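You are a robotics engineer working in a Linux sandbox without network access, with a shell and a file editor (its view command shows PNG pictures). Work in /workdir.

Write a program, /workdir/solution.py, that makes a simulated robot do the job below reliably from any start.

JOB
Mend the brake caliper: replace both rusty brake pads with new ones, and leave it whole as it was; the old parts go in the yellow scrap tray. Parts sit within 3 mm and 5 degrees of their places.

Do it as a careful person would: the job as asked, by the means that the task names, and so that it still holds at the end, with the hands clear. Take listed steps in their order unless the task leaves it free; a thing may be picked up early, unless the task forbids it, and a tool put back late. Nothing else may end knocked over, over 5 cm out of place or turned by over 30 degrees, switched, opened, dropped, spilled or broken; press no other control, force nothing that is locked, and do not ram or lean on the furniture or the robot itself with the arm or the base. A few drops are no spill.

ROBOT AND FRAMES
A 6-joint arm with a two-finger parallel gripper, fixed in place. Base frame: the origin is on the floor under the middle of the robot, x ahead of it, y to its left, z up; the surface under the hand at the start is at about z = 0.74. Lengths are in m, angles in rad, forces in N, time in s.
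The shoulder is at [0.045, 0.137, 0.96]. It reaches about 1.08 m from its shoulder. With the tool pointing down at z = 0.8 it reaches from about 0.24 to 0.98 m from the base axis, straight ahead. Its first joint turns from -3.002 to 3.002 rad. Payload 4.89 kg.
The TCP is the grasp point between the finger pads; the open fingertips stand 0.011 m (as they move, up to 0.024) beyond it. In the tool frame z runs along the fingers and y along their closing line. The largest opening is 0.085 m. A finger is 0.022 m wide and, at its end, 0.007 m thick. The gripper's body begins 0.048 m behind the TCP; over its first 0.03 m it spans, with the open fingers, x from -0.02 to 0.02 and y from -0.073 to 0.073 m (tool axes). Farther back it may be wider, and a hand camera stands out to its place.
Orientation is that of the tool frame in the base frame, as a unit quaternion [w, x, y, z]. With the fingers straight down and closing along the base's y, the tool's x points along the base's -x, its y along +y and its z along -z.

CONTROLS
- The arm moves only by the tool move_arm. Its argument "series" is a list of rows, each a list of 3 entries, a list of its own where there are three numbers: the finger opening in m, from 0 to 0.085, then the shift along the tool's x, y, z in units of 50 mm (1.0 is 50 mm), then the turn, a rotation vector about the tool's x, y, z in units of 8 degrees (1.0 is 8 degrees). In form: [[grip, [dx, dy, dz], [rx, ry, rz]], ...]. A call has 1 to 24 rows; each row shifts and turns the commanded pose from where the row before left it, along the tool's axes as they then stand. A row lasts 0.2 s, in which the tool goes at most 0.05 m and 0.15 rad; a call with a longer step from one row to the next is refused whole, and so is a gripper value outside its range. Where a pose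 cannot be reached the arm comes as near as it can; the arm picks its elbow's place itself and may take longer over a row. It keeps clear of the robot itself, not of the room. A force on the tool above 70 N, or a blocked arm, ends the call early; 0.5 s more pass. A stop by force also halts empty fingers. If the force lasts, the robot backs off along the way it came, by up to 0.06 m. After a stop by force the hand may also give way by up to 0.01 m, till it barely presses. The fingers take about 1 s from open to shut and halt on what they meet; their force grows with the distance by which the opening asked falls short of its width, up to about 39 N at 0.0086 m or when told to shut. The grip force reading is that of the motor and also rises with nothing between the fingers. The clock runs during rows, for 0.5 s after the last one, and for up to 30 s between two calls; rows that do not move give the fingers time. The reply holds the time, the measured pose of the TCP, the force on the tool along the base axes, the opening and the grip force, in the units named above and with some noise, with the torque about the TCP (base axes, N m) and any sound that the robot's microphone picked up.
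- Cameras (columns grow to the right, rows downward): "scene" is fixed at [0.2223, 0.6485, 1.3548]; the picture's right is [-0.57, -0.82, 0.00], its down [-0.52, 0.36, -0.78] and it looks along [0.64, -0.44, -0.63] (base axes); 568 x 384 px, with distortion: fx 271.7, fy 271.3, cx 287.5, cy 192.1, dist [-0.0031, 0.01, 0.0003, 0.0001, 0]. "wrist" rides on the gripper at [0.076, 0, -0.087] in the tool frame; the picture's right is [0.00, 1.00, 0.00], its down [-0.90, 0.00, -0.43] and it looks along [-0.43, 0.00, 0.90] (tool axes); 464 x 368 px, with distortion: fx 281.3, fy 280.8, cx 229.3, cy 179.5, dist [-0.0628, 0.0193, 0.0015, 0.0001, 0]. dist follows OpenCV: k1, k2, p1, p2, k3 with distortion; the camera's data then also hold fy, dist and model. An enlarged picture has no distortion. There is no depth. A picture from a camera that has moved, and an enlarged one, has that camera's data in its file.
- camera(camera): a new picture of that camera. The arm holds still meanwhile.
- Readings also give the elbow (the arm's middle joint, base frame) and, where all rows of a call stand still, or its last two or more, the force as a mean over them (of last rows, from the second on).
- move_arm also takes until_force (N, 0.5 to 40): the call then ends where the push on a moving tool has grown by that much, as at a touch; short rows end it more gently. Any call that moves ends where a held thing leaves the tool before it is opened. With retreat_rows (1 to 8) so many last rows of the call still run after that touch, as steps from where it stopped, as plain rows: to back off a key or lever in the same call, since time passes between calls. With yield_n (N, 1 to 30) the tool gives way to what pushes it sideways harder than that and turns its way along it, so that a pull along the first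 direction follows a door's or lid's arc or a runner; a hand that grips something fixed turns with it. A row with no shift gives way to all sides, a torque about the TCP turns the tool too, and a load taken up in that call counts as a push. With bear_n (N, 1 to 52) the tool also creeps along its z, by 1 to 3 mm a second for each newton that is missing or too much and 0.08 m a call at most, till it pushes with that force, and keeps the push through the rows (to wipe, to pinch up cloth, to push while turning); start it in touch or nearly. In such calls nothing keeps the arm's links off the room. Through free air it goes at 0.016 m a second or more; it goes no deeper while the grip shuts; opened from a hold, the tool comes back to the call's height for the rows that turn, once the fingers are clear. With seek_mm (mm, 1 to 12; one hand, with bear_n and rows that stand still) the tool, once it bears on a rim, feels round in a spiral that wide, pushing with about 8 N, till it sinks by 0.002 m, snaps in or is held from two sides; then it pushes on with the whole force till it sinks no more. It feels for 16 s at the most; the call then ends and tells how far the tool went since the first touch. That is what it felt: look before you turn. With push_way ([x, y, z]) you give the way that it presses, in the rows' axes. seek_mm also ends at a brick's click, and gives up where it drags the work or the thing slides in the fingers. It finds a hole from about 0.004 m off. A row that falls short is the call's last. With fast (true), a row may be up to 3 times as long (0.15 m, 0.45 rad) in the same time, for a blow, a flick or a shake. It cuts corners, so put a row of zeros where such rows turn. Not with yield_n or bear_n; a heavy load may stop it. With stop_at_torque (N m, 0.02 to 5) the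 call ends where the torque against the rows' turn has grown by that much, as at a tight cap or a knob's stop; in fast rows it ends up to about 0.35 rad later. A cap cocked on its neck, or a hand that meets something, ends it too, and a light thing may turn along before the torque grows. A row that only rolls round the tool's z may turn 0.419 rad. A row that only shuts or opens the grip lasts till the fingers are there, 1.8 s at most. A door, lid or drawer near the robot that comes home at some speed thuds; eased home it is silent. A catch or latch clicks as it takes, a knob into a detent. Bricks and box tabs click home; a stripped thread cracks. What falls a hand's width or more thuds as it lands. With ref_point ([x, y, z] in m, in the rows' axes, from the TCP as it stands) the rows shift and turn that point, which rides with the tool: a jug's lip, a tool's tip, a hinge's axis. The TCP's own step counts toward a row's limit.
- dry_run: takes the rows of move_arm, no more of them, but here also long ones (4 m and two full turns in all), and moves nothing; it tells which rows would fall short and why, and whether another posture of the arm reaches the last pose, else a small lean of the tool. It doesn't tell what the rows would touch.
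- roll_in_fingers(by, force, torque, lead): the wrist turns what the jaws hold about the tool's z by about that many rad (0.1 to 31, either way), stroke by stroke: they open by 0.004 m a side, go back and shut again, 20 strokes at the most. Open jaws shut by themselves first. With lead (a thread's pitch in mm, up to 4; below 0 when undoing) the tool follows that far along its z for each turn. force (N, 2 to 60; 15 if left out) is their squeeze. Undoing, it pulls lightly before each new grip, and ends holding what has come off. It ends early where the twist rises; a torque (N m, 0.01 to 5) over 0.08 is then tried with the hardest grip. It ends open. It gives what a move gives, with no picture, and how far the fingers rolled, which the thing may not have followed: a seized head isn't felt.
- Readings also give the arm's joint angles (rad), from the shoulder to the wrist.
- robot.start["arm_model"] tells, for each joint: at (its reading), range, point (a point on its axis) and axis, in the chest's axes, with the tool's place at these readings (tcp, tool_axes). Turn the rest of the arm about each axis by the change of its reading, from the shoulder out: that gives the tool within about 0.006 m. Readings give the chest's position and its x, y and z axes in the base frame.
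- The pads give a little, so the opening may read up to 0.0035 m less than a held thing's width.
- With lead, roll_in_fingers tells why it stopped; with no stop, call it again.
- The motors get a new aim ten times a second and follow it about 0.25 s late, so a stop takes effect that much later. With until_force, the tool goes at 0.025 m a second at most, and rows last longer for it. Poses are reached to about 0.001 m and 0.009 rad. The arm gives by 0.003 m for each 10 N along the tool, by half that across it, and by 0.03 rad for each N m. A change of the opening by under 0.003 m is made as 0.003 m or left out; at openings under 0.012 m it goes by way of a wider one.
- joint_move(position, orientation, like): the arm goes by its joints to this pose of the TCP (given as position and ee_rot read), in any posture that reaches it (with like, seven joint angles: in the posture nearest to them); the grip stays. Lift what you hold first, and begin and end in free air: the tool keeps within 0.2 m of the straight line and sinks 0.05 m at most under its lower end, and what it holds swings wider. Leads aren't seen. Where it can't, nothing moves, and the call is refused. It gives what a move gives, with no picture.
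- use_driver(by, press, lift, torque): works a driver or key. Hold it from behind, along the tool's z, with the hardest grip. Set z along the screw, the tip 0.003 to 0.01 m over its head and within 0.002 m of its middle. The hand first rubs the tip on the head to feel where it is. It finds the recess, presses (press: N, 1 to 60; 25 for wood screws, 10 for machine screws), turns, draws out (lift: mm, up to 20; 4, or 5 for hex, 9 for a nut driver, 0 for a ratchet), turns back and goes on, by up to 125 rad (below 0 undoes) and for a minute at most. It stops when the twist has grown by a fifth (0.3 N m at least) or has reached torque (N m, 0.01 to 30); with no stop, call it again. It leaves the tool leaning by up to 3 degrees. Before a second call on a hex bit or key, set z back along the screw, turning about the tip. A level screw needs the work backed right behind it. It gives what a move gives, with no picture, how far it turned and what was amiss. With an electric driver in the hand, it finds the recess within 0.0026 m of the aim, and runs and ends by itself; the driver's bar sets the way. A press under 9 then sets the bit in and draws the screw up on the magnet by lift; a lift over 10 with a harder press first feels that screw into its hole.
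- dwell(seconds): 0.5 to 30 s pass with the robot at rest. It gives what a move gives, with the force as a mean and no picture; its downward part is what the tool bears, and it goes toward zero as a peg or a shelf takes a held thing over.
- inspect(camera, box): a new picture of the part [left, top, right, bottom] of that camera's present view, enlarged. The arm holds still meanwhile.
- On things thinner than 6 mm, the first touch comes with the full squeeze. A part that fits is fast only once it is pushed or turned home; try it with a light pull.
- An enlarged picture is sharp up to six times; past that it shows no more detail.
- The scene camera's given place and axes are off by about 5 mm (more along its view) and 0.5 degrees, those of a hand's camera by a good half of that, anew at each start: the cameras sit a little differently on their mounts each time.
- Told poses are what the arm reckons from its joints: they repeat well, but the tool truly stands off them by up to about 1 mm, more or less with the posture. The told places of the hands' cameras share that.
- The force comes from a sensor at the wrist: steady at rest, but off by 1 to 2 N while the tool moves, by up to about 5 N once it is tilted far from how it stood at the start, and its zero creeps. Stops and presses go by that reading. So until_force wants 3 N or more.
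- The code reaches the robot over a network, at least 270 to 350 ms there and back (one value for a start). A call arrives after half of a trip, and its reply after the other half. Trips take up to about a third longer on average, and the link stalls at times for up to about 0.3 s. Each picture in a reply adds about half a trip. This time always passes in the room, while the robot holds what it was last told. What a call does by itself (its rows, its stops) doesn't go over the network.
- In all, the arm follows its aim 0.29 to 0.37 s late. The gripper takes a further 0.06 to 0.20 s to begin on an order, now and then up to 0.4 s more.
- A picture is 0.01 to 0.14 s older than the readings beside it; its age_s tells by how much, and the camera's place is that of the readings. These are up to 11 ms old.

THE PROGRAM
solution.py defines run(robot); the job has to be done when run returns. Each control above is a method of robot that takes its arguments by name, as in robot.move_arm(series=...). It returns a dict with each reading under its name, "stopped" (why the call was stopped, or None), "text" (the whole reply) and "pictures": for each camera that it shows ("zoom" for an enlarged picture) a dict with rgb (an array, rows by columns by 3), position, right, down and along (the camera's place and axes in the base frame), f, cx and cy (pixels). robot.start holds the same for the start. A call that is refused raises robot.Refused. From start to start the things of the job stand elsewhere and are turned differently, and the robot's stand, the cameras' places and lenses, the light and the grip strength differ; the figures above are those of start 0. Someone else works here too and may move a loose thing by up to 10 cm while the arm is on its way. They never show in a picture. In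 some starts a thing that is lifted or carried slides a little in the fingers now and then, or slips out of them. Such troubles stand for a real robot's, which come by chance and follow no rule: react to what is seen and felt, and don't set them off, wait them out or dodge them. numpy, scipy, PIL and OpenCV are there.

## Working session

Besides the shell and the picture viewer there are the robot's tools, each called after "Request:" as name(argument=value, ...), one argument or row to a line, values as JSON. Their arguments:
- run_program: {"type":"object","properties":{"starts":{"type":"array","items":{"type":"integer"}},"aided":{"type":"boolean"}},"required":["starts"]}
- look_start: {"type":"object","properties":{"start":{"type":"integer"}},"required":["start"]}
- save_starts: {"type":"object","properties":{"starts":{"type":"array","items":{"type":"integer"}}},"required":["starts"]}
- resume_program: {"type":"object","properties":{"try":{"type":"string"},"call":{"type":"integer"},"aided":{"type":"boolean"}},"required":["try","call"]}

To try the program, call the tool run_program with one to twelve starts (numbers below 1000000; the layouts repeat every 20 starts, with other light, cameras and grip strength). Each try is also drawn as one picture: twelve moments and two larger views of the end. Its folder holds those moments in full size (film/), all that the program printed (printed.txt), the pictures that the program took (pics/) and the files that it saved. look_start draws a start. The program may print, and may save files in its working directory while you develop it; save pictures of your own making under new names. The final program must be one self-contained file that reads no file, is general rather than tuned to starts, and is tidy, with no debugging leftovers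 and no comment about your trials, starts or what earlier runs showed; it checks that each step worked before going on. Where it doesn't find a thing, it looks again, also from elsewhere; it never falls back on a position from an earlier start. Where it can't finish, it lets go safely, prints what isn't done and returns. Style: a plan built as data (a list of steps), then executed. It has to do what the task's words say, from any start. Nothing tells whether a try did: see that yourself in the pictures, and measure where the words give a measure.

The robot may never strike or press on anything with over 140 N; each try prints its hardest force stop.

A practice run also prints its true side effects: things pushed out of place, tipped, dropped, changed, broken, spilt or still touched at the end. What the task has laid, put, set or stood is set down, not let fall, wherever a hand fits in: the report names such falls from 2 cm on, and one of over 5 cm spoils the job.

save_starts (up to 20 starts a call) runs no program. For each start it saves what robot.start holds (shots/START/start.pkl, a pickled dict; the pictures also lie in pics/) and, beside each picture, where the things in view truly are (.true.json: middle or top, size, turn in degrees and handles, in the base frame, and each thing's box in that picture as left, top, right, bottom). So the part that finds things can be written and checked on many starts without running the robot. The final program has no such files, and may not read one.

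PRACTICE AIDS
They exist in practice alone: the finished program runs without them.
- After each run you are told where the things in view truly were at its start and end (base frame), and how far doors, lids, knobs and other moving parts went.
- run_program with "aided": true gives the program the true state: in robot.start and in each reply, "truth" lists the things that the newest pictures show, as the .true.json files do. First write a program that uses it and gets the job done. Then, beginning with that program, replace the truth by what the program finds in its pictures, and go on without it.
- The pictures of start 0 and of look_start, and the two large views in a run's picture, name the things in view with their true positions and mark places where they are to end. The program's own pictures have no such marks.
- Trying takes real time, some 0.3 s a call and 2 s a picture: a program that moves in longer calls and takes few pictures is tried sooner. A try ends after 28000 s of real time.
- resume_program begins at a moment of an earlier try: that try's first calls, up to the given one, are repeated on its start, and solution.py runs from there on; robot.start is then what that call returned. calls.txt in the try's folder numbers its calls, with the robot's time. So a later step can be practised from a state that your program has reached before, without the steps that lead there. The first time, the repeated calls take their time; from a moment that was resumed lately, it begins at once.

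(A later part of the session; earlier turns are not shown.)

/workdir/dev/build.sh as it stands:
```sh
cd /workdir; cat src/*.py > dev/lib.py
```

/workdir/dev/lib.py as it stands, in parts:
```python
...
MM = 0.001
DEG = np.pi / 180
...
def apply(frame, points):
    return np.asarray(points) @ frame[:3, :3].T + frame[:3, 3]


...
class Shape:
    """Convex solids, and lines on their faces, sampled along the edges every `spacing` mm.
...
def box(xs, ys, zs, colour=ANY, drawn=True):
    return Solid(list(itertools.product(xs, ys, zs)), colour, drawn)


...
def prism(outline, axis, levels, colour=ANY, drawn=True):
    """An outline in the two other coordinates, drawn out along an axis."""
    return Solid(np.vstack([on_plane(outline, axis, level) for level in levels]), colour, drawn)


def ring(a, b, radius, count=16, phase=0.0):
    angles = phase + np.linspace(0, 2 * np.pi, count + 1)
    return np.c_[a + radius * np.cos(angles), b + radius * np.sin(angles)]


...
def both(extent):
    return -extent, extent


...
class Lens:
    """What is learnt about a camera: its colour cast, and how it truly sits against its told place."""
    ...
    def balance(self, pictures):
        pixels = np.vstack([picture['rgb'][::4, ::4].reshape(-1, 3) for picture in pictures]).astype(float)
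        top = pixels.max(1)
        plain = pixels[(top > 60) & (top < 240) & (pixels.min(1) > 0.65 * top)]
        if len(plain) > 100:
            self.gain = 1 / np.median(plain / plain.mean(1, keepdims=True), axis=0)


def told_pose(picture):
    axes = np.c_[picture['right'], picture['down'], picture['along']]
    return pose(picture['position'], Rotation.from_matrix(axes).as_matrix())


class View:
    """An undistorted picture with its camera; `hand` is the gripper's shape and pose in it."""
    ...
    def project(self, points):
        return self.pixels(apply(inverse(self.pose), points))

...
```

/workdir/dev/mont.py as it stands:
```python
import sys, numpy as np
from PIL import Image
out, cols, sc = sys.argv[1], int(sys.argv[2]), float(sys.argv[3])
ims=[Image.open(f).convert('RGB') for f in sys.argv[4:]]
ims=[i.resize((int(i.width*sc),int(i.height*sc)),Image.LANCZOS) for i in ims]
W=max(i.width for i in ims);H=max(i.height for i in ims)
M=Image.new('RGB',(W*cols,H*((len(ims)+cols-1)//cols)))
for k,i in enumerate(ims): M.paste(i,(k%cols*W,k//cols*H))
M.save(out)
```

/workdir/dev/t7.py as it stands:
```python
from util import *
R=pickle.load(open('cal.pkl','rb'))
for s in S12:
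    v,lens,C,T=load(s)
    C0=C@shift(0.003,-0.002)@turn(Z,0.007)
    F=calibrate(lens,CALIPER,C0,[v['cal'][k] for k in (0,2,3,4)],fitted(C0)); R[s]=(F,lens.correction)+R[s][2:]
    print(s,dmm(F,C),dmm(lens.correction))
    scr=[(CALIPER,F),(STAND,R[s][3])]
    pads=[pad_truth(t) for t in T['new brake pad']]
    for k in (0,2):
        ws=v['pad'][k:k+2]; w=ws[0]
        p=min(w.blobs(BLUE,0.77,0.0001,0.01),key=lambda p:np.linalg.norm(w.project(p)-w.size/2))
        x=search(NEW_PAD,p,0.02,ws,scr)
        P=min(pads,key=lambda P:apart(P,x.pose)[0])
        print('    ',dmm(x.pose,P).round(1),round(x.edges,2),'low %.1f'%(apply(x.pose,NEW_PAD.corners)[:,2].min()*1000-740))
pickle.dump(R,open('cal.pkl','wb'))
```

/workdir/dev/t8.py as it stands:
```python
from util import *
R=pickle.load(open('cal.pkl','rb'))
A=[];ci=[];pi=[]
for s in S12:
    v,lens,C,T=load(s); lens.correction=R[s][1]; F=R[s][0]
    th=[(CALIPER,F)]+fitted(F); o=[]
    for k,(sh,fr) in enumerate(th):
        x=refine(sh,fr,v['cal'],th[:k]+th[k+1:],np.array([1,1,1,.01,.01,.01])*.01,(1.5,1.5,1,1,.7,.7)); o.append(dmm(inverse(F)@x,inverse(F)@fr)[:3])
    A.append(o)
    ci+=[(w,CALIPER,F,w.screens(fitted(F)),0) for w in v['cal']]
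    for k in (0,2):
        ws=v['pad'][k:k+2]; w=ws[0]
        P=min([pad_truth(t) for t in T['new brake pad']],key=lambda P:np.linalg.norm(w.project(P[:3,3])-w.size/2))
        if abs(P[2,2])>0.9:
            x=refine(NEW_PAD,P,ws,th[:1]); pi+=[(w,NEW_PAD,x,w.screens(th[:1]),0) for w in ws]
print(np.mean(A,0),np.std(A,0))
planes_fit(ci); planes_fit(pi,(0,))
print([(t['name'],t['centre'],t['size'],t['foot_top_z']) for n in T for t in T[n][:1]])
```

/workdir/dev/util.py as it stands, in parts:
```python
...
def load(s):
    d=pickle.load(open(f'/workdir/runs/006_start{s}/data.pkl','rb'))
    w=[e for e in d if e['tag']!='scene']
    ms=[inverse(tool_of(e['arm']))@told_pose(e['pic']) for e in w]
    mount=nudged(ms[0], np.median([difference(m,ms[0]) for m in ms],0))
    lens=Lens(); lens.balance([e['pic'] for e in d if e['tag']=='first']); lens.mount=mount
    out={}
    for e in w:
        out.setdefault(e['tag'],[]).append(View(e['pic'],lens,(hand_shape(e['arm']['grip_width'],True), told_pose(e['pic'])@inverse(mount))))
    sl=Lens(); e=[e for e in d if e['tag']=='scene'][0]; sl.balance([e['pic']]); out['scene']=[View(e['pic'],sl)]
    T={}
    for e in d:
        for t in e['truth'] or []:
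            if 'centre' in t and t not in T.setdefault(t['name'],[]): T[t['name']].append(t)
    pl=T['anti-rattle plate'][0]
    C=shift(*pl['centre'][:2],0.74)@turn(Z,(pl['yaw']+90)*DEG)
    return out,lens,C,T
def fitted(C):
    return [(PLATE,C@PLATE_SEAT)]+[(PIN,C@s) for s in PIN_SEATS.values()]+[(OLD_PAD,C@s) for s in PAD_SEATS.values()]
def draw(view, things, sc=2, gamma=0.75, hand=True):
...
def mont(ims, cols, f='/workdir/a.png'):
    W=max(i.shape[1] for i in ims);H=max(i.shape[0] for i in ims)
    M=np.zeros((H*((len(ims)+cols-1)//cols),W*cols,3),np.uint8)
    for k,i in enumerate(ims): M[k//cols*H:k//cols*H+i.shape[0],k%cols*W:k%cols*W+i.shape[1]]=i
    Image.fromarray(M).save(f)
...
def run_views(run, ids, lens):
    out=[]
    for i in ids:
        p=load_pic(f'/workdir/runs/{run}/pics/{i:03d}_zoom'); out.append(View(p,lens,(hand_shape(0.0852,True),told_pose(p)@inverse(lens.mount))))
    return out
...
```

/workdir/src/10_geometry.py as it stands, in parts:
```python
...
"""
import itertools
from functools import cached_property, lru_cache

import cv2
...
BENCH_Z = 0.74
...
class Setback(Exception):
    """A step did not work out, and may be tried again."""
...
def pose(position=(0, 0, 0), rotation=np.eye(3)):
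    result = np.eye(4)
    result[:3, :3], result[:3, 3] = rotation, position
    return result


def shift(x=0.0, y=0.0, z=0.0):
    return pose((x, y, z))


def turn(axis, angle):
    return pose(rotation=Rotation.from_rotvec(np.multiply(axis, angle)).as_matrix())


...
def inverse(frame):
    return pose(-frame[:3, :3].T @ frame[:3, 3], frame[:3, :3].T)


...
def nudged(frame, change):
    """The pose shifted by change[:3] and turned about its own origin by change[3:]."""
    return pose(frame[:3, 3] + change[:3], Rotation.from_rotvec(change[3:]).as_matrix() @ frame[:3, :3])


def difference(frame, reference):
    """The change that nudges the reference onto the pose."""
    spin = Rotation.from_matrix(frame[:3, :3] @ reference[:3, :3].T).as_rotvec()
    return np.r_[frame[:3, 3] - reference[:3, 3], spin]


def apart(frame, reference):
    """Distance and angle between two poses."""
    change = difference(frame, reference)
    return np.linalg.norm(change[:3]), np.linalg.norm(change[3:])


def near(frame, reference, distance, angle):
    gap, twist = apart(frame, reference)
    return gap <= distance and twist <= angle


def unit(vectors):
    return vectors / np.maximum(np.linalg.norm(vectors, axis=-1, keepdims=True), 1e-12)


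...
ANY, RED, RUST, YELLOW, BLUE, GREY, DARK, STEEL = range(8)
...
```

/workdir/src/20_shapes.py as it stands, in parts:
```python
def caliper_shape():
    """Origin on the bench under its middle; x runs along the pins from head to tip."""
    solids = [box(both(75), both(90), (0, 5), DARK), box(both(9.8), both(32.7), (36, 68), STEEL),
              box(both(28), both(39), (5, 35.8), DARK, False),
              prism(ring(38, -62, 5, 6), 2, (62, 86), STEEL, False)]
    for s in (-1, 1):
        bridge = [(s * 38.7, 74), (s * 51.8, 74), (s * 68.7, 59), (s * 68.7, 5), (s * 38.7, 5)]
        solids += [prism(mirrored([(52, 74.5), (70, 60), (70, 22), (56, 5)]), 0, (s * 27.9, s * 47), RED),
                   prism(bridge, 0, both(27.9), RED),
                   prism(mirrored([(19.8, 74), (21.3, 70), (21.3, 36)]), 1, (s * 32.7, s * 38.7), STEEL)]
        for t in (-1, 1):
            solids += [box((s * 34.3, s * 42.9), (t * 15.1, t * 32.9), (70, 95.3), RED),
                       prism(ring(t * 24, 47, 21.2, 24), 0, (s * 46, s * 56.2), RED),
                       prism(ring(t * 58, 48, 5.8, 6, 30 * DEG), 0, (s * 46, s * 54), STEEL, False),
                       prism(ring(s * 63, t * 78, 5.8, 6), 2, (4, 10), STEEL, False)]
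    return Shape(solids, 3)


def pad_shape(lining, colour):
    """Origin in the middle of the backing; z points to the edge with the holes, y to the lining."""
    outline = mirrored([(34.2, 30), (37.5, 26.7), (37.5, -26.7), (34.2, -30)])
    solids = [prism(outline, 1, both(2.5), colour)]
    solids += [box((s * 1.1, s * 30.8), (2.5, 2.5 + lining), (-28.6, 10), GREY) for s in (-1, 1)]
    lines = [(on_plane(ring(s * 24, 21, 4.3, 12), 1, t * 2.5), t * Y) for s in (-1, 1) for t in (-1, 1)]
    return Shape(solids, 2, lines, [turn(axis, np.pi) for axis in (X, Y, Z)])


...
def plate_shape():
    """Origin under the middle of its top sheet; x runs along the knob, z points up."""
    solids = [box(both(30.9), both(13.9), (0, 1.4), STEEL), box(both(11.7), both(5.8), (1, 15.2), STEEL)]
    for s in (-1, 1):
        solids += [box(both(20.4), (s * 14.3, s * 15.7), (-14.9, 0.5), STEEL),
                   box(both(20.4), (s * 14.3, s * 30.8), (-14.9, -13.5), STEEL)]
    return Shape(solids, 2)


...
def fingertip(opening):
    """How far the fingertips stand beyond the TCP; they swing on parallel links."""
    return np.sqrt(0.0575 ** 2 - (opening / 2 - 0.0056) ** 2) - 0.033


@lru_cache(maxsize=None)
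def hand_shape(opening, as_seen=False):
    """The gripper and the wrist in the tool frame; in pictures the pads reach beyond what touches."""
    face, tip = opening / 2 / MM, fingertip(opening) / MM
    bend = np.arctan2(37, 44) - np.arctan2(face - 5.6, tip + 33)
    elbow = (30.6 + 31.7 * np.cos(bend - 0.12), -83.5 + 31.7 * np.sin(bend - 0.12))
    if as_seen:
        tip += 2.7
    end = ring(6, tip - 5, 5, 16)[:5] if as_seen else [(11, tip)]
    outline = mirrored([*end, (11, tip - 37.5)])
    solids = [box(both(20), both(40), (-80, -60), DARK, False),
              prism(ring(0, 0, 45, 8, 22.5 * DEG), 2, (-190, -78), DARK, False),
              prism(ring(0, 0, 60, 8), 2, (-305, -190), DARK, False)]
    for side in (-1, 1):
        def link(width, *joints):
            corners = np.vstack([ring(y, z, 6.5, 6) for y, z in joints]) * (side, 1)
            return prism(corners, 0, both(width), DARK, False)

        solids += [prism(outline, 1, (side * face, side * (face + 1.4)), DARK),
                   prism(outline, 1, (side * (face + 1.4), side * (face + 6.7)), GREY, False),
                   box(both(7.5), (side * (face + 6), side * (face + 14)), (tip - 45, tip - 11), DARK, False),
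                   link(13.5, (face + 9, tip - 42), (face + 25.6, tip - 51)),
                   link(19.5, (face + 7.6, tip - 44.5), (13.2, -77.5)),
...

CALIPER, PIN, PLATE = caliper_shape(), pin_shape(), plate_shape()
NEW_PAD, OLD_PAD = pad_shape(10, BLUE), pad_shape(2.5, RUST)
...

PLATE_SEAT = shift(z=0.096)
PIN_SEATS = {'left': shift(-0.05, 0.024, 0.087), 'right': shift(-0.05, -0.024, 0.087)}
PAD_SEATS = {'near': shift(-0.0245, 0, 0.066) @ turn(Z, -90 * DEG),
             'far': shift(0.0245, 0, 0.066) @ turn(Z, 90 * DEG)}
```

```bash
cd /workdir; python - <<'E'
s=open('src/20_shapes.py').read()
for a,b in [("box(both(9.8), both(32.7), (36, 68)","box(both(9.4), both(32.8), (36, 68.8)"),
("[(s * 38.7, 74), (s * 51.8, 74), (s * 68.7, 59), (s * 68.7, 5), (s * 38.7, 5)]","[(s * 38.6, 75), (s * 51.8, 75), (s * 68.7, 60.2), (s * 68.7, 5), (s * 38.6, 5)]"),
("[(52, 74.5), (70, 60), (70, 22), (56, 5)]), 0, (s * 27.9,","[(52, 75.1), (70.4, 60.3), (70.4, 23), (56, 5)]), 0, (s * 27.6,"),
("both(27.9)","both(27.6)"),("[(19.8, 74), (21.3, 70), (21.3, 36)]), 1, (s * 32.7, s * 38.7)","[(19.3, 75), (21.5, 70.5), (21.5, 36)]), 1, (s * 32.8, s * 38.6)"),
("(70, 95.3)","(70, 96)"),("ring(t * 24, 47, 21.2, 24)","ring(t * 24, 47.8, 21.1, 24)"),("ring(t * 58, 48,","ring(t * 58, 49,"),("(62, 86)","(62, 87)"),
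("s * 30.8), (2.5, 2.5 + lining), (-28.6, 10)","s * 30.4), (2.5, 2.5 + lining), (-28.5, 9.8)"),
("both(13.9), (0, 1.4), STEEL), box(both(11.7), both(5.8), (1, 15.2)","both(13.9), (0.3, 2), STEEL), box(both(11.7), both(5.8), (1, 15.8)"),
("(-14.9, 0.5)","(-14.3, 1.1)"),("(-14.9, -13.5)","(-14.3, -12.9)")]:
    assert a in s,a
    s=s.replace(a,b)
open('src/20_shapes.py','w').write(s)
E
cd dev; export OMP_NUM_THREADS=1; python t7.py | awk '/low/{printf "%s ",$NF} !/low/{print; }'; python t8.py | head -7
```

```text
0 [ 0.58 -0.79  0.1  -0.05  0.01 -0.18] [-1.83  0.25  3.49 -0.04  0.07 -0.05]
-0.7 -1.8 1 [ 0.3   0.14  0.1   0.04 -0.    0.05] [ 1.36  3.3  -9.81 -0.25  0.06  0.07]
-1.0 -0.1 4 [ 0.82  0.45  0.17  0.01 -0.01  0.19] [-0.53 -1.13 -2.08 -0.08  0.08 -0.14]
0.1 0.2 5 [-0.01 -0.45  0.06 -0.03  0.01 -0.07] [-0.56 -0.33  2.87 -0.11 -0.08  0.02]
-0.6 -0.8 6 [ 0.58 -0.03  0.07  0.01  0.    0.08] [ 0.39 -0.02  3.03  0.11 -0.01  0.04]
-0.9 -1.3 10 [-0.83  0.07 -0.03 -0.03 -0.02  0.34] [-2.08 -0.75 -1.81  0.05  0.23 -0.03]
-2.1 0.6 11 [-0.07  0.54  0.06  0.01  0.    0.02] [ 0.9   0.37 -3.68  0.1   0.13  0.11]
0.1 -0.5 12 [ 0.16  0.26 -0.01  0.02 -0.04 -0.09] [ 1.81  2.59 -0.63 -0.04 -0.05 -0.06]
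-1.9 -0.1 13 [-0.6   0.24  0.1   0.   -0.04  0.09] [  0.61   1.26 -11.16  -0.16   0.31   0.05]
-1.7 0.3 16 [-0.66 -0.57  0.1   0.   -0.03  0.17] [-0.76  0.52 -1.79  0.05 -0.14  0.06]
-1.3 -0.9 18 [ 0.06 -0.64  0.19 -0.01 -0.03  0.01] [ 2.47 -0.86  1.89  0.07  0.21  0.1 ]
1.1 0.1 19 [ 0.37 -0.79  0.14 -0.03 -0.03 -0.37] [ 0.1  -1.35 -0.48  0.05  0.03 -0.01]
-1.0 -0.8 [[-0.   -0.    0.04]
 [ 0.02 -0.02 -0.2 ]
 [-0.11 -0.01 -0.3 ]
 [-0.07 -0.11 -0.28]
 [ 0.05  0.07 -0.38]
 [ 0.04  0.   -0.31]] [[0.02 0.02 0.08]
 [0.05 0.04 0.18]
```

```bash
cd /workdir; ls runs/005_start0 runs/005_start0/film; tail -n 42 runs/005_start0/log.txt | cut -c1-230
```

```text
runs/005_start0:
calls.txt
film
film.png
log.txt
pics
printed.txt
solution.py

runs/005_start0/film:
00_0s.png
01_11s.png
02_29s.png
03_41s.png
04_53s.png
05_64s.png
06_82s.png
07_95s.png
08_102s.png
09_114s.png
10_138s.png
11_149s.png
 [0.6504 0.1816 0.9275] err [ 0.4  1.6 -0.5] [-0.   -0.16 -0.16] F [0.4, -0.1, -1.6] [0.04, 0.05, 0.01] w 0.0048 36.7 t 70.7 
 [0.6509 0.1806 0.8212] err [ 0.9  0.6 -0.8] [-0.   -0.16 -0.16] F [0.4, 0.4, -0.8] [-0.05, 0.08, 0.01] w 0.0048 37.2 t 72.2 
STOP stopped in row 9: the force on the tool changed by as much as was asked; the commanded pose now lies on the row's line, as far along as the tool got
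touch [0.6508 0.1804 0.8167] err [0.8 0.4 4.7] [-0.   -0.16 -0.16] F [0.7, 0.1, 0.8] [0.03, 0.08, 0.0] w 0.0048 37.6 t 74.8 {'stopped in row 9': "the force on the tool changed by as much as was asked; the commanded pose now lies o
jaw 0.02 [0.6508 0.1804 0.8166] F [0.6, 0.1, 1.0] [-0.03, 0.09, 0.01] w 0.0201 0.0 t 76.4 None {'mean force': [0.6, 0.07, 0.89]}
 [0.6508 0.1804 0.9368] err [0.  0.  0.1] [-0.   -0.16 -0.  ] F [0.2, -0.3, 0.4] [0.07, 0.03, 0.01] w 0.0201 0.0 t 77.9 
 [ 0.705  -0.0693  0.9083] err [0.5 0.7 0.3] [-0.16  0.16  0.32] F [0.2, 0.7, 0.6] [-0.11, 0.03, 0.03] w 0.0201 0.1 t 80.3 
 [ 0.7051 -0.0692  0.849 ] err [0.6 0.8 1. ] [-0.08  0.24  0.32] F [0.0, 0.1, 1.0] [-0.02, -0.01, 0.02] w 0.0201 0.1 t 81.7 
jaw 0 [ 0.705  -0.0692  0.8492] F [-0.1, -0.2, 1.0] [-0.04, 0.01, 0.03] w 0.0048 37.2 t 83.2 None {'mean force': [-0.13, 0.15, 1.22]}
STOP stopped in row 8: the held thing left the tool; the commanded pose is now the measured one
 [ 0.7052 -0.0693  0.9284] err [0.7 0.7 0.4] [-0.16  0.16  0.32] F [0.3, 0.1, 0.1] [0.02, 0.05, -0.01] w 0.0 31.7 t 85.7 {'stopped in row 8': 'the held thing left the tool; the commanded pose is now the measured one'}
 [0.7201 0.1799 0.9283] err [ 0.1 -0.1  0.3] [0. 0. 0.] F [0.4, -0.1, 0.5] [0.02, 0.06, 0.03] w 0.0 31.3 t 88.4 
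 [0.7199 0.1796 0.8225] err [-0.1 -0.4  0.5] [ 0.08  0.08 -0.  ] F [1.0, 1.0, 0.4] [-0.14, 0.15, 0.02] w 0.0 31.7 t 89.9 
touch [0.72   0.18   0.8126] err [-0.   0.   0.6] [ 0.08  0.08 -0.  ] F [0.9, -0.1, 1.3] [0.02, 0.16, 0.01] w 0.0 31.8 t 93.1 
jaw 0.02 [0.72   0.18   0.8126] F [0.7, -0.1, 1.2] [0.03, 0.13, 0.0] w 0.0201 0.1 t 94.6 None {'mean force': [0.8, -0.02, 1.32]}
 [0.7199 0.18   0.9325] err [-0.1  0.   0.5] [ 0.08 -0.08 -0.  ] F [0.4, 0.3, -0.1] [-0.03, 0.06, -0.01] w 0.0201 0.1 t 96.1 
   T new brake pad [0.503, -0.372, 0.769] 151.0 8 [0.739, 0.8]
   T new brake pad [0.524, -0.156, 0.769] -60.0 8 [0.739, 0.8]
   T anti-rattle plate [0.51, 0.13, 0.755] -90.0 0 [0.74, 0.771]
   T retaining pin [0.522, 0.028, 0.745] -90.0 88 [0.733, 0.757]
   T retaining pin [0.525, -0.023, 0.745] -90.0 88 [0.733, 0.757]
   T rusty brake pad [0.682, 0.179, 0.748] -90.0 90 [0.744, 0.751]
   T rusty brake pad [0.703, -0.07, 0.806] 90.0 0 [0.776, 0.836]
   T yellow scrap tray None -90.0 None None
   T yellow scrap tray [0.685, 0.18, 0.755] -90.0 0 [0.74, 0.77]
   T brake pad leaflet [0.999, -0.07, 0.873] -90.0 0 [0.74, 1.005]
look [ 0.7109 -0.0704  0.9386] err [-0.4 -0.4 -0.1] [-0.05  0.04 -0.22] F [0.0, -0.2, -0.5] [0.02, 0.04, 0.01] w 0.0852 0.1 t 99.9 
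look [ 0.7314 -0.0401  0.9394] err [ 0.1 -0.1  0.7] [-0.22  0.04  0.05] F [0.6, -0.2, -1.1] [0.04, 0.1, -0.01] w 0.0852 0.1 t 101.5 
look [ 0.6011 -0.07    0.9167] err [0.5 0.  0.7] [ 0.11 -0.07  0.02] F [0.0, 1.1, 1.1] [-0.13, 0.07, -0.07] w 0.0852 0.0 t 104.2 
look [ 0.6802 -0.098   0.9402] err [ 0.2 -0.8  0.6] [ 0.16 -0.   -0.16] F [0.4, 0.2, 0.4] [-0.02, 0.07, 0.01] w 0.0852 0.0 t 108.0 
look [ 0.6798 -0.1927  0.901 ] err [-0.2 -0.4  0.9] [-0.05 -0.41 -0.06] F [0.6, -0.2, -0.7] [0.13, 0.1, 0.03] w 0.0852 0.0 t 110.5 
look [ 0.5503 -0.0706  0.889 ] err [ 0.  -0.6 -0.1] [-0.12 -0.03 -0.3 ] F [0.5, 1.0, 1.7] [-0.09, 0.23, -0.1] w 0.0852 0.1 t 114.3 
look [ 0.6372 -0.0267  0.9494] err [0.3 0.2 0.2] [-0.04  0.08 -0.11] F [0.0, 0.4, 1.1] [-0.05, 0.02, 0.0] w 0.0852 0.1 t 117.3 
look [ 0.6798 -0.0095  0.9496] err [-0.2 -0.4  0.4] [-0.06  0.01  0.08] F [-0.1, 0.3, 0.2] [-0.03, -0.01, 0.01] w 0.0852 0.0 t 119.9 
look [ 0.7112 -0.0522  0.9579] err [ 0.2 -0.1  0.2] [-0.14  0.08  0.13] F [-0.1, 0.2, 0.5] [-0.02, 0.04, -0.01] w 0.0852 0.0 t 122.8 
look [0.5873 0.1739 0.8537] err [ 0.8 -0.3  0. ] [ 0.08 -0.12 -0.26] F [0.0, 0.0, -0.9] [-0.03, 0.02, 0.02] w 0.0852 0.1 t 126.5 
look [0.5105 0.2332 0.8366] err [ 0.5 -1.  -0.2] [-0.13 -0.23  0.08] F [-0.2, 0.7, 0.4] [-0.05, -0.07, 0.08] w 0.0852 0.2 t 129.6 
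look [0.5418 0.1298 0.8841] err [ 0.5 -0.2  0.4] [-0.03 -0.43 -0.11] F [0.1, 0.0, -0.8] [0.03, 0.05, 0.01] w 0.0852 0.0 t 134.7 
look [0.4244 0.1293 0.8427] err [18.6 -0.7  5.9] [-0.15  8.68  0.07] F [0.4, 1.1, 1.3] [-0.12, 0.17, -0.08] w 0.0852 0.1 t 137.9 {'out of reach, approached as far as the arm can': "row 9 (row 9: the arm would meet the robot's body
look [0.5761 0.0049 0.877 ] err [ 24.8  -0.1 -16.7] [0.14 8.69 0.09] F [0.1, -0.4, -1.3] [0.06, 0.09, 0.0] w 0.0852 0.0 t 141.0 
look [0.5395 0.0841 0.8397] err [ 19.5  -0.3 -11.3] [-0.06  8.51  0.19] F [0.6, 0.2, 0.1] [-0.03, 0.06, 0.02] w 0.0852 0.2 t 145.0 
 [ 0.6176 -0.0704  0.9581] err [ 37.6  -0.4 -21.9] [0.   8.49 0.  ] F [0.1, 0.4, -0.2] [-0.04, 0.03, 0.02] w 0.0852 0.2 t 148.8 
```

```bash
cd /workdir; python - <<'E'
s=open('src/20_shapes.py').read()
i=s.index('@lru_cache'); j=s.index('CALIPER, PIN, PLATE =')
s=s[:i]+'''@lru_cache(maxsize=None)
def hand_shape(opening, longer=0.0):
    """The gripper with its camera and the wrist, in the tool frame."""
    face, tip = opening / 2 / MM, fingertip(opening) / MM
    bend = np.arctan2(37, 44) - np.arctan2(face - 5.6, tip + 33) - 0.12
    knuckle = (30.6 + 31.7 * np.cos(bend), -83.5 + 31.7 * np.sin(bend))
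    solids = [box(both(20), both(40), (-80, -60)), prism(ring(0, 0, 45, 8, 22.5 * DEG), 2, (-190, -78)),
              prism(ring(0, 0, 60, 8), 2, (-305, -190)),
              prism([(40, -140), (40, -118), (62, -92), (92, -76), (108, -108)], 1, both(32))]
    for side in (-1, 1):
        def link(width, *joints):
            return prism(np.vstack([ring(y, z, 6.5, 6) for y, z in joints]) * (side, 1), 0, both(width))

        solids += [box(both(11), (side * face, side * (face + 7)), (tip - 37.5, tip + longer / MM)),
                   box(both(7.5), (side * (face + 6), side * (face + 14)), (tip - 45, tip - 11)),
                   link(13.5, (face + 9, tip - 42), (face + 25.6, tip - 51)),
                   link(19.5, (face + 7.6, tip - 44.5), (13.2, -77.5)),
                   link(13.5, (face + 25.6, tip - 51), knuckle, (30.6, -83.5))]
    return Shape(solids, 4)


'''+s[j:]
open('src/20_shapes.py','w').write(s)
s=open('dev/util.py').read()
s=s.replace("['grip_width'],True)","['grip_width'],0.0025)").replace("0.0852,True","0.0852,0.0025")
open('dev/util.py','w').write(s)
E
cd dev; cat > t8.py <<'E'
from util import *
ims=[]
for s in (0,1,4,10,12,6):
    v,lens,C,T=load(s); w=v['scene'][0]; h=v['survey'][0].hand
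    im=cv2.resize(np.uint8(255*(w.image.clip(0,255)/255)**.5),None,fx=3,fy=3,interpolation=cv2.INTER_CUBIC)
    for so in h[0].solids:
        cv2.polylines(im,[cv2.convexHull(np.int32(3*w.project(apply(h[1],so.corners))))],True,(0,255,0),1)
    c=np.int32(3*w.project(apply(h[1],(0,0,-.1))))+300; im=np.pad(im,((300,300),(300,300),(0,0))); ims.append(im[c[1]-240:c[1]+240,c[0]-240:c[0]+240])
mont(ims,3)
E
python t8.py
```

```text
(no output)
```

View /workdir/a.png

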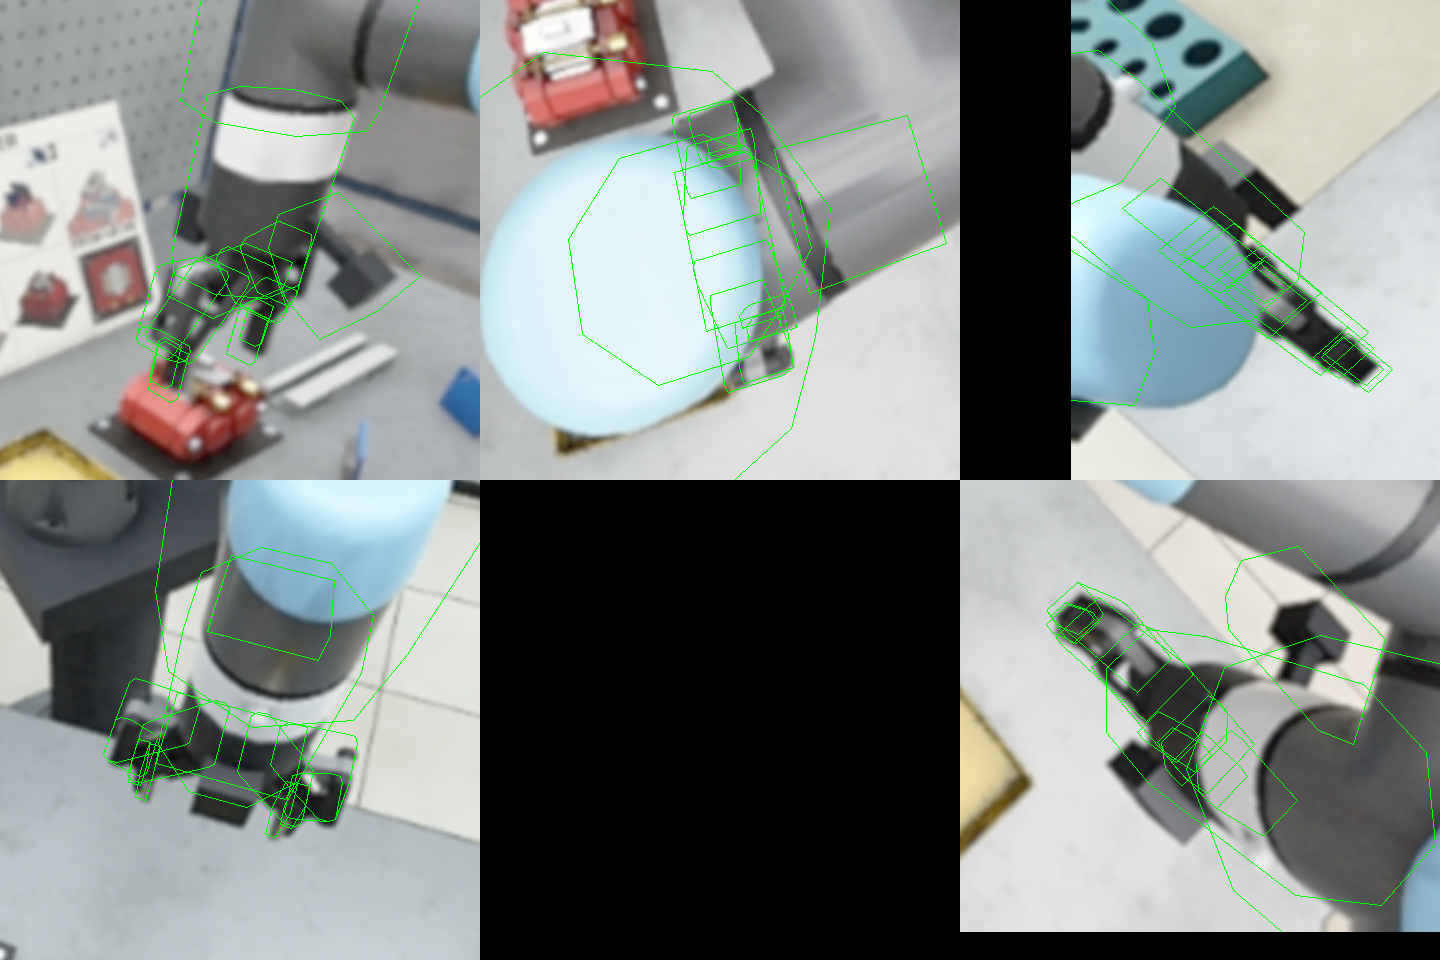

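```bash
cd /workdir/dev; cat > t8.py <<'E'
from util import *
for s in range(0,20,2):
    st=pickle.load(open(f'/workdir/shots/{s}/start.pkl','rb'))
    print(s,st['joint angles'],st['ee_rot'],st['arm_model']['point'][0],st['grip_width'])
E
python t8.py; cd ..; grep -h -i "dry\|reach" runs/00[2-7]*/log.txt runs/00[2-7]*/printed.txt | cut -c1-520 | head -8; cat runs/007_start0/solution.py | tail -25
```

```text
0 [0.112, 0.159, 0.0, 1.674, 1.833, 1.573, 0.112] [0.001, 0.0, 1.0, -0.001] [0.06, 0.0, 0.0] 0.0852
2 [-0.19, -0.019, 0.0, 1.688, 1.672, 1.571, -0.19] [0.001, 0.0, 1.0, 0.0] [0.06, 0.0, 0.0] 0.0852
4 [-0.759, 0.091, 0.0, 1.515, 1.606, 1.571, -0.759] [0.0, -0.001, 1.0, 0.0] [0.06, 0.0, 0.0] 0.0853
6 [0.07, -0.003, 0.0, 1.742, 1.74, 1.571, 0.07] [0.0, 0.0, 1.0, 0.0] [0.06, 0.0, 0.0] 0.0853
8 [1.288, 0.241, 0.0, 1.597, 1.838, 1.571, 1.288] [0.0, 0.0, 1.0, 0.0] [0.06, 0.0, 0.0] 0.0853
10 [0.251, -0.037, 0.0, 1.845, 1.808, 1.571, 0.251] [0.0, 0.0, 1.0, 0.0] [0.06, 0.0, 0.0] 0.0853
12 [-1.274, 0.003, 0.0, 1.862, 1.866, 1.571, -1.274] [0.0, 0.0, 1.0, 0.0] [0.06, 0.0, 0.0] 0.0852
14 [0.478, 0.166, 0.0, 1.435, 1.602, 1.571, 0.476] [0.0, 0.0, 1.0, 0.0] [0.06, 0.0, 0.0] 0.0852
16 [-0.976, 0.143, 0.0, 1.623, 1.768, 1.571, -0.976] [0.001, 0.0, 1.0, 0.0] [0.06, 0.0, 0.0] 0.0853
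18 [0.14, -0.005, 0.0, 1.707, 1.702, 1.571, 0.141] [0.001, 0.001, 1.0, 0.0] [0.06, 0.0, 0.0] 0.0852
{'stopped': None, 'text': 'would fall short: row 1 (row 1: joint 3 at its end (1 is at the shoulder); short by 0.16 m and 0.0 rad; no clear posture reaches the last pose from here)', 'would fall short': 'row 1 (row 1: joint 3 at its end (1 is at the shoulder); short by 0.16 m and 0.0 rad; no clear posture reaches the last pose from here)', 'truth': [{'name': 'new brake pad', 'centre': [0.503, -0.372, 0.769], 'size': [0.075, 0.015, 0.06], 'yaw': 151.0, 'tilt': 8, 'foot_top_z': [0.739, 0.8]}, {'name': 'new brake pad'
{'stopped': None, 'text': 'every row is in reach', 'every row is in reach': '', 'truth': [{'name': 'new brake pad', 'centre': [0.503, -0.372, 0.769], 'size': [0.075, 0.015, 0.06], 'yaw': 151.0, 'tilt': 8, 'foot_top_z': [0.739, 0.8]}, {'name': 'new brake pad', 'centre': [0.524, -0.156, 0.769], 'size': [0.075, 0.015, 0.06], 'yaw': -60.0, 'tilt': 8, 'foot_top_z': [0.739, 0.8]}, {'name': 'anti-rattle plate', 'centre': [0.68, -0.07, 0.837], 'size': [0.062, 0.062, 0.031], 'yaw': -90.0, 'tilt': 0, 'foot_top_z': [0.821, 0.
{'stopped': None, 'text': 'would fall short: row 2 (row 2: joint 6 at its end (1 is at the shoulder); short by 0.001 m and 2.217 rad; another posture of the arm reaches the last pose)', 'would fall short': 'row 2 (row 2: joint 6 at its end (1 is at the shoulder); short by 0.001 m and 2.217 rad; another posture of the arm reaches the last pose)', 'truth': [{'name': 'new brake pad', 'centre': [0.503, -0.372, 0.769], 'size': [0.075, 0.015, 0.06], 'yaw': 151.0, 'tilt': 8, 'foot_top_z': [0.739, 0.8]}, {'name': 'new brak
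look [0.4244 0.1293 0.8427] err [18.6 -0.7  5.9] [-0.15  8.68  0.07] F [0.4, 1.1, 1.3] [-0.12, 0.17, -0.08] w 0.0852 0.1 t 137.9 {'out of reach, approached as far as the arm can': "row 9 (row 9: the arm would meet the robot's body; short by 0.016 m and 0.122 rad)"}
look [ 0.7334 -0.4109  0.9288] err [-2.  -0.5 -0.2] [-0.2  -1.27  2.52] F [0.6, 0.4, 0.1] [-0.03, 0.05, -0.01] w 0.0853 0.1 t 36.1 {'out of reach, approached as far as the arm can': 'row 12 (row 12: joint 3 at its end (1 is at the shoulder); short by 0.002 m and 0.052 rad)'}
        log('jaw', w, s.p, 'F', rep['contact_force'], rep['wrist_torque'], 'w', rep['grip_width'], rep['gripper_force'], 't', rep['time'], rep['stopped'], s.extra(rep))
    def look(s, target, R, dist):
        p = np.array(target) - R @ (CAM_P + CAM_A * dist)
        return s.go(p, R, tag='look')
    def zoom(s, P, half):
        c = dict(position=s.p + s.R @ CAM_P, right=s.R[:,1], along=s.R @ CAM_A, down=s.R @ V(-0.9026,0,-0.43), f=281, cx=230, cy=180)
        u, v = project(c, P)[0]
        h = half * c['f'] / ((np.array(P) - c['position']) @ c['along'])
        return s.r.inspect(camera='wrist', box=[int(max(0,u-h*1.25)), int(max(0,v-h)), int(min(464,u+h*1.25)), int(min(368,v+h))])
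    def truth(s, name=''):
        for t in s.r.camera(camera='scene')['truth']:
            if name in t['name']: log('   T', t['name'], t.get('centre'), t['yaw'], t.get('tilt'), t.get('foot_top_z'))
def project(c, P):
    d = np.atleast_2d(P) - c['position']
    z = d @ c['along']
    return np.stack([c['cx'] + c['f'] * (d @ c['right']) / z, c['cy'] + c.get('fy', c['f']) * (d @ c['down']) / z], -1)
def run(robot):
    a = Arm(robot)
    for w, R in ((0.085, DOWN), (0.075, DOWN), (0.05, DOWN), (0.02, DOWN), (0.0, DOWN), (0.075, DOWN@ry(45*D)), (0.075, DOWN@ry(-45*D)), (0.02, DOWN@rx(45*D))):
        a.grip = w
        a.go(V(0.55, 0.36, 0.80), R, hold=5)
        a.go(V(0.55, 0.36, 0.745), R, step=0.003, until_force=3, tag='touch')
        a.jaw(w,3)
        a.go(a.p-V(0,0,0.002), R, hold=4, tag='press')
        a.go(V(0.55, 0.36, 0.80), R)
```

```bash
cd /workdir; python - <<'E'
s=open('src/20_shapes.py').read()
i=s.index('@lru_cache'); j=s.index("    for side in (-1, 1):\n        def link")
s=s[:i]+'''@lru_cache(maxsize=None)
def hand_shape(opening, as_seen=False):
    """The gripper with its camera and the wrist in the tool frame, or what that camera sees of it."""
    face, tip = opening / 2 / MM, fingertip(opening) / MM
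    bend = np.arctan2(37, 44) - np.arctan2(face - 5.6, tip + 33) - 0.12
    knuckle = (30.6 + 31.7 * np.cos(bend), -83.5 + 31.7 * np.sin(bend))
    solids = [box(both(20), both(40), (-80, -60))]
    if not as_seen:
        solids += [prism(ring(0, 0, 45, 8, 22.5 * DEG), 2, (-190, -78)), prism(ring(0, 0, 60, 8), 2, (-305, -190)),
                   prism([(40, -140), (40, -118), (62, -92), (92, -76), (108, -108)], 1, both(20)),
                   box((-62, -40), both(22), (-140, -85))]
'''+s[j:]
s=s.replace("tip + longer / MM","tip + 2.5 * as_seen")
i=s.index('PLATE_SEAT =')
s=s[:i].rstrip('\n')+'\n\n\n'
open('src/20_shapes.py','w').write(s)
s=open('dev/util.py').read()
s=s.replace("['grip_width'],0.0025)","['grip_width'],True)").replace("0.0852,0.0025","0.0852,True")
s=s.replace("    return [(PLATE,C@PLATE_SEAT)]+[(PIN,C@s) for s in PIN_SEATS.values()]+[(OLD_PAD,C@s) for s in PAD_SEATS.values()]","    return [(k.shape,C@s) for n,(k,s) in PARTS.items() if 'new' not in n]")
open('dev/util.py','w').write(s)
s=open('src/10_geometry.py').read()
s=s.replace("import itertools\n","import itertools\nfrom collections import namedtuple\n")
s=s.rstrip('\n')+'\n\n\n'
open('src/10_geometry.py','w').write(s)
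E
cat > src/25_parts.py <<'E'
# ---------------------------------------------------------------- the parts, and how they are handled

OPEN = 0.085

Grasp = namedtuple('Grasp', 'pose width opening cost seats')

# ready: how the part is laid on the bench so that it can be taken for fitting
# alike: turns that leave it looking the same
# way_out, entry: the way out of its seat in the caliper's frame, and how far out it comes free
# push: the force in N that tells that it is home
Kind = namedtuple('Kind', 'shape colour grasps ready alike way_out entry push')


def pinches(middle, size, axis, way, offsets, depths, pitches, cost=0.0, seats=False, frame=np.eye(4)):
    """Grasps across one axis of a block in mm; `seats` if they hold the part well enough to fit it."""
    width, span = np.dot(size, axis), np.multiply(size, 1 - axis)
    first, second = np.diag(span)[span > 0]
    steps = (np.arange(24) + 0.5) / 24 - 0.5
    face = (steps[:, None, None] * first + steps[:, None] * second).reshape(-1, 3)
    whole = span[span > 0].prod()
    grasps = []
    for pitch in pitches:
        along = apply(turn(axis, pitch * DEG), way)
        across = np.cross(axis, along)
        for offset, depth in itertools.product(offsets, depths):
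            behind = depth - (face - offset) @ along
            area = whole * np.mean((np.abs((face - offset) @ across) < 11) & (behind > 0) & (behind < 37))
            if area < 10:
                continue
            origin = (middle + offset + along * depth) * MM - along * fingertip(width * MM)
            total = cost + 0.5 * min(whole, 100) / area + 0.02 * np.linalg.norm(offset)
            for side, opening in itertools.product((1, -1), sorted({min(width + spare, 85) for spare in (15, 9)})):
                tool = frame @ pose(origin, np.c_[side * across, side * axis, along])
                grasps.append(Grasp(tool, width * MM, opening * MM, total + 10 / (opening - width), seats))
    return grasps


def pad_kind(shape, colour):
    around, depths = range(0, 360, 15), np.arange(-7, 10, 1.5)
    grasps = pinches((0, 0, 20), (75, 5, 20), Y, -Z, [0 * X, 18 * X, -18 * X], (7, 3), range(-40, 41, 20), seats=True)
    grasps += pinches((0, 0, 0), (75, 5, 53), X, Y, [-3 * Z, 12 * Z, -16 * Z], depths, around)
    grasps += pinches((0, 0, 0), (68, 5, 60), Z, Y, [0 * X, 18 * X, -18 * X], depths, around, 0.5)
    return Kind(shape, colour, grasps, [turn(X, -6 * DEG)], [np.eye(4)], Z, 0.044, 10)


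def pin_kind():
    sixths = [turn(X, k * 60 * DEG) for k in range(6)]
    offsets, pitches = [-6.5 * X, -9 * X], range(-45, 46, 15)
    grasps = []
    for sixth in sixths:
        grasps += pinches((0, 0, 0), (14, 13, 7.5), Y, -Z, offsets, (3.5,), pitches, 0, True, sixth)
        grasps += pinches((0, 0, 0), (14, 15, 6), Y, -Z, offsets, (4,), pitches, 0.2, True, sixth @ turn(X, 30 * DEG))
    ready = [turn(X, roll * DEG) @ sixth for roll in (8, 30) for sixth in sixths]
    return Kind(PIN, YELLOW, grasps, ready, sixths, -X, 0.098, 35)


def plate_kind():
    around, depths = range(0, 360, 15), range(-6, 9, 2)
    grasps = pinches((0, 0, 9), (23, 12, 14), Y, -Z, [0 * X], (4, 0), range(-40, 41, 20), seats=True)
    grasps += pinches((0, 0, 1), (62, 28, 2), X, Z, [0 * Y, 8 * Y, -8 * Y], depths, around, 0.5)
    grasps += pinches((0, 0, -13.6), (41, 62, 1.5), Y, Z, [0 * X], depths, around, 1)
    return Kind(PLATE, STEEL, grasps, [np.eye(4)], [np.eye(4), turn(Z, np.pi)], Z, 0.02, 5)


PIN_KIND, PLATE_KIND = pin_kind(), plate_kind()
OLD_KIND, NEW_KIND = pad_kind(OLD_PAD, RUST), pad_kind(NEW_PAD, BLUE)
NEAR_SLOT = shift(-0.0245, 0, 0.066) @ turn(Z, -90 * DEG)
FAR_SLOT = turn(Z, np.pi) @ NEAR_SLOT

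# Each part's kind, and its seat in the caliper's frame.
PARTS = {
    'left pin': (PIN_KIND, shift(-0.05, 0.024, 0.087)),
    'right pin': (PIN_KIND, shift(-0.05, -0.024, 0.087)),
    'plate': (PLATE_KIND, shift(z=0.096)),
    'near rusty pad': (OLD_KIND, NEAR_SLOT),
    'far rusty pad': (OLD_KIND, FAR_SLOT),
    'far new pad': (NEW_KIND, FAR_SLOT),
    'near new pad': (NEW_KIND, NEAR_SLOT),
}


E
cat > src/40_arm.py <<'E'


# ---------------------------------------------------------------- the arm and its cameras

DOWN = turn(Y, np.pi)
FIRST_AXIS = np.array([0.06, 0, 0])
WRIST_LENGTH, WRIST_OFFSET, WRIST_LINK = 0.242, 0.134, 0.1
CEILING = BENCH_Z + 0.28


def wrist_angles(tools):
    """The turn of the first joint, and the pitch, sway and roll of the wrist, for one or many tool poses."""
    x, y, _ = (tools[..., :3, 3] - WRIST_LENGTH * tools[..., :3, 2] - FIRST_AXIS).T
    first = (np.arctan2(y, x) - np.arcsin(np.minimum(1, WRIST_OFFSET / np.hypot(x, y))))[..., None]
    rest = Rotation.from_rotvec(-first * Z) * Rotation.from_matrix((tools @ DOWN)[..., :3, :3])
    return np.concatenate([first, rest.as_euler('YXZ')], -1)


def wrist_joints(tool):
    """The middles of the two joint housings between the wrist and the forearm."""
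    first, pitch, _, _ = wrist_angles(tool)
    frame = pose(apply(tool, -WRIST_LENGTH * Z)) @ turn(Z, first) @ turn(Y, pitch)
    return apply(frame, [(-WRIST_LINK, 0, 0), (-WRIST_LINK, -WRIST_OFFSET, 0)])


def strain(tools):
    """How awkward each of many tool poses is; infinite for those that are not to be used."""
    _, pitch, _, roll = wrist_angles(tools).T
    tilt = np.arccos(np.clip(-tools[:, 2, 2], -1, 1))
    cost = (tilt / (45 * DEG)) ** 2 + 0.5 * (pitch / (45 * DEG)) ** 2 + 0.5 * (roll / (150 * DEG)) ** 2
    return np.where((tilt < 56 * DEG) & (np.abs(roll) < 166 * DEG), cost, np.inf)


def way(start, end, step, swivel=0.13):
    """Tool poses along a straight line, turning the way that keeps the wrist within its range."""
    def blend(share):
        first, *rest = angles[0] + share * (angles[1] - angles[0])
        rotation = Rotation.from_rotvec(first * Z) * Rotation.from_euler('YXZ', rest)
        return pose(start[:3, 3] + share * (end - start)[:3, 3], rotation.as_matrix()) @ DOWN

    angles = wrist_angles(np.array([start, end]))
    sixths = [blend(share) for share in np.linspace(0, 1, 7)]
    sweep = 6 * max(apart(a, b)[1] for a, b in zip(sixths, sixths[1:]))
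    count = int(max(apart(start, end)[0] / step, sweep / swivel)) + 1
    return [blend(k / count) for k in range(1, count + 1)]


class Arm:
    """Moves by absolute poses. `aim` is the commanded pose, `pose` the measured one."""

    def __init__(self, robot):
        self.robot = robot
        self.read(robot.start)
        self.aim, self.grip = self.pose, OPEN

    def read(self, reply):
        w, x, y, z = reply['ee_rot']
        self.pose = pose(reply['position'], Rotation.from_quat([x, y, z, w]).as_matrix())
        self.width = reply['grip_width']

    def rows(self, poses):
        changes = (difference(inverse(a) @ b, np.eye(4)) for a, b in zip([self.aim, *poses], poses))
        return [[float(self.grip), (change[:3] / 0.05).tolist(), (change[3:] / (8 * DEG)).tolist()]
                for change in np.round(list(changes), 7)]

    def reaches(self, *targets):
        poses = [self.aim]
        for target in targets:
            poses += way(poses[-1], target, 0.5, 1.5)
        return 'fall short' not in self.robot.dry_run(series=self.rows(poses[1:]))['text']

    def move(self, *targets, step=0.045, **options):
        """Go through the targets and come to rest; tells whether a touch ended the move."""
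        poses = [self.aim]
        for target in targets:
            poses += way(poses[-1], target, step)
        return self.follow(poses[1:] + 2 * poses[-1:], **options)

    def follow(self, poses, **options):
        for first in range(0, len(poses), 24):
            stretch = poses[first:first + 24]
            reply = self.robot.move_arm(series=self.rows(stretch), **options)
            self.read(reply)
            stopped = reply['stopped'] or ''
            if 'as much as was asked' in stopped:
                line = unit(stretch[-1][:3, 3] - self.aim[:3, 3])
                last = min([self.aim, *stretch], key=lambda tool: np.dot(apart(tool, self.pose), (1, 0.1)))
                self.aim = pose(line * (line @ (self.pose - last)[:3, 3])) @ last
                return True
            if stopped or 'out of reach' in reply['text']:
                self.aim = self.pose
                raise Setback(stopped.split(';')[0] or 'a pose was out of reach')
            self.aim = stretch[-1]
        return False

    def settle(self, *targets, step=0.045):
        """Move, and then take out what the arm is off by."""
        self.move(*targets, step=step)
        for _ in range(3):
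            if near(self.pose, targets[-1], 0.5 * MM, 0.3 * DEG):
                return
            self.aim = nudged(targets[-1], 0.7 * difference(self.pose, targets[-1]))
            self.move(targets[-1])

    def jaws(self, opening):
        self.grip = opening
        self.follow(3 * [self.aim])


class Eyes:
    """Takes pictures, and returns them as views."""

    def __init__(self, robot, arm):
        self.robot, self.arm = robot, arm
        self.lens, self.scene_lens = Lens(), Lens()
        picture = robot.camera(camera='wrist')['pictures']['wrist']
        self.lens.balance([picture])
        self.frame = View(picture, self.lens)
        self.mounts = [inverse(arm.pose) @ self.frame.told]
        self.mount = self.mounts[0]

    def scene(self):
        picture = self.robot.camera(camera='scene')['pictures']['scene']
        self.scene_lens.balance([picture])
        return View(picture, self.scene_lens)

    def from_hand(self, picture):
        told = told_pose(picture)
        self.mounts.append(inverse(self.arm.pose) @ told)
        self.mount = nudged(self.mount, np.median([difference(mount, self.mount) for mount in self.mounts], axis=0))
        return View(picture, self.lens, (hand_shape(round(self.arm.width, 3), True), told @ inverse(self.mount)))

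    def wide(self, balance=False):
        picture = self.robot.camera(camera='wrist')['pictures']['wrist']
        if balance:
            self.lens.balance([picture])
        return self.from_hand(picture)

    def close_up(self, points, margin=0.012):
        """An enlarged view of the points."""
        seen = apply(inverse(self.arm.pose @ self.mount @ self.lens.correction), points)
        size = self.frame.size
        pixels = np.clip(self.frame.pixels(seen), 0, size)
        extent = np.ptp(pixels, axis=0) + 2 * margin * self.frame.focal / seen[:, 2].mean()
        half = size / 2 * np.clip((extent / size).max(), 1 / 6, 0.95)
        middle = np.clip((pixels.min(0) + pixels.max(0)) / 2, half, size - half)
        corners = np.rint(np.r_[middle - half, middle + half]).astype(int).tolist()
        return self.from_hand(self.robot.inspect(camera='wrist', box=corners)['pictures']['zoom'])

    def facing(self, point, yaw, distance):
        """The pose of the downward tool whose camera looks at the point."""
        tool = turn(Z, yaw) @ DOWN
        return pose(point - apply(tool @ self.mount, distance * Z)) @ tool
E
python dev/mont.py a.png 4 1 runs/003_start0/pics/033_*.png runs/003_start0/pics/052_*.png runs/005_start0/pics/031_*.png runs/005_start0/pics/034_*.png runs/005_start0/pics/049_*.png runs/005_start0/pics/043_*.png runs/005_start0/pics/094_*.png runs/005_start0/pics/104_*.png
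```

```text
(no output)
```

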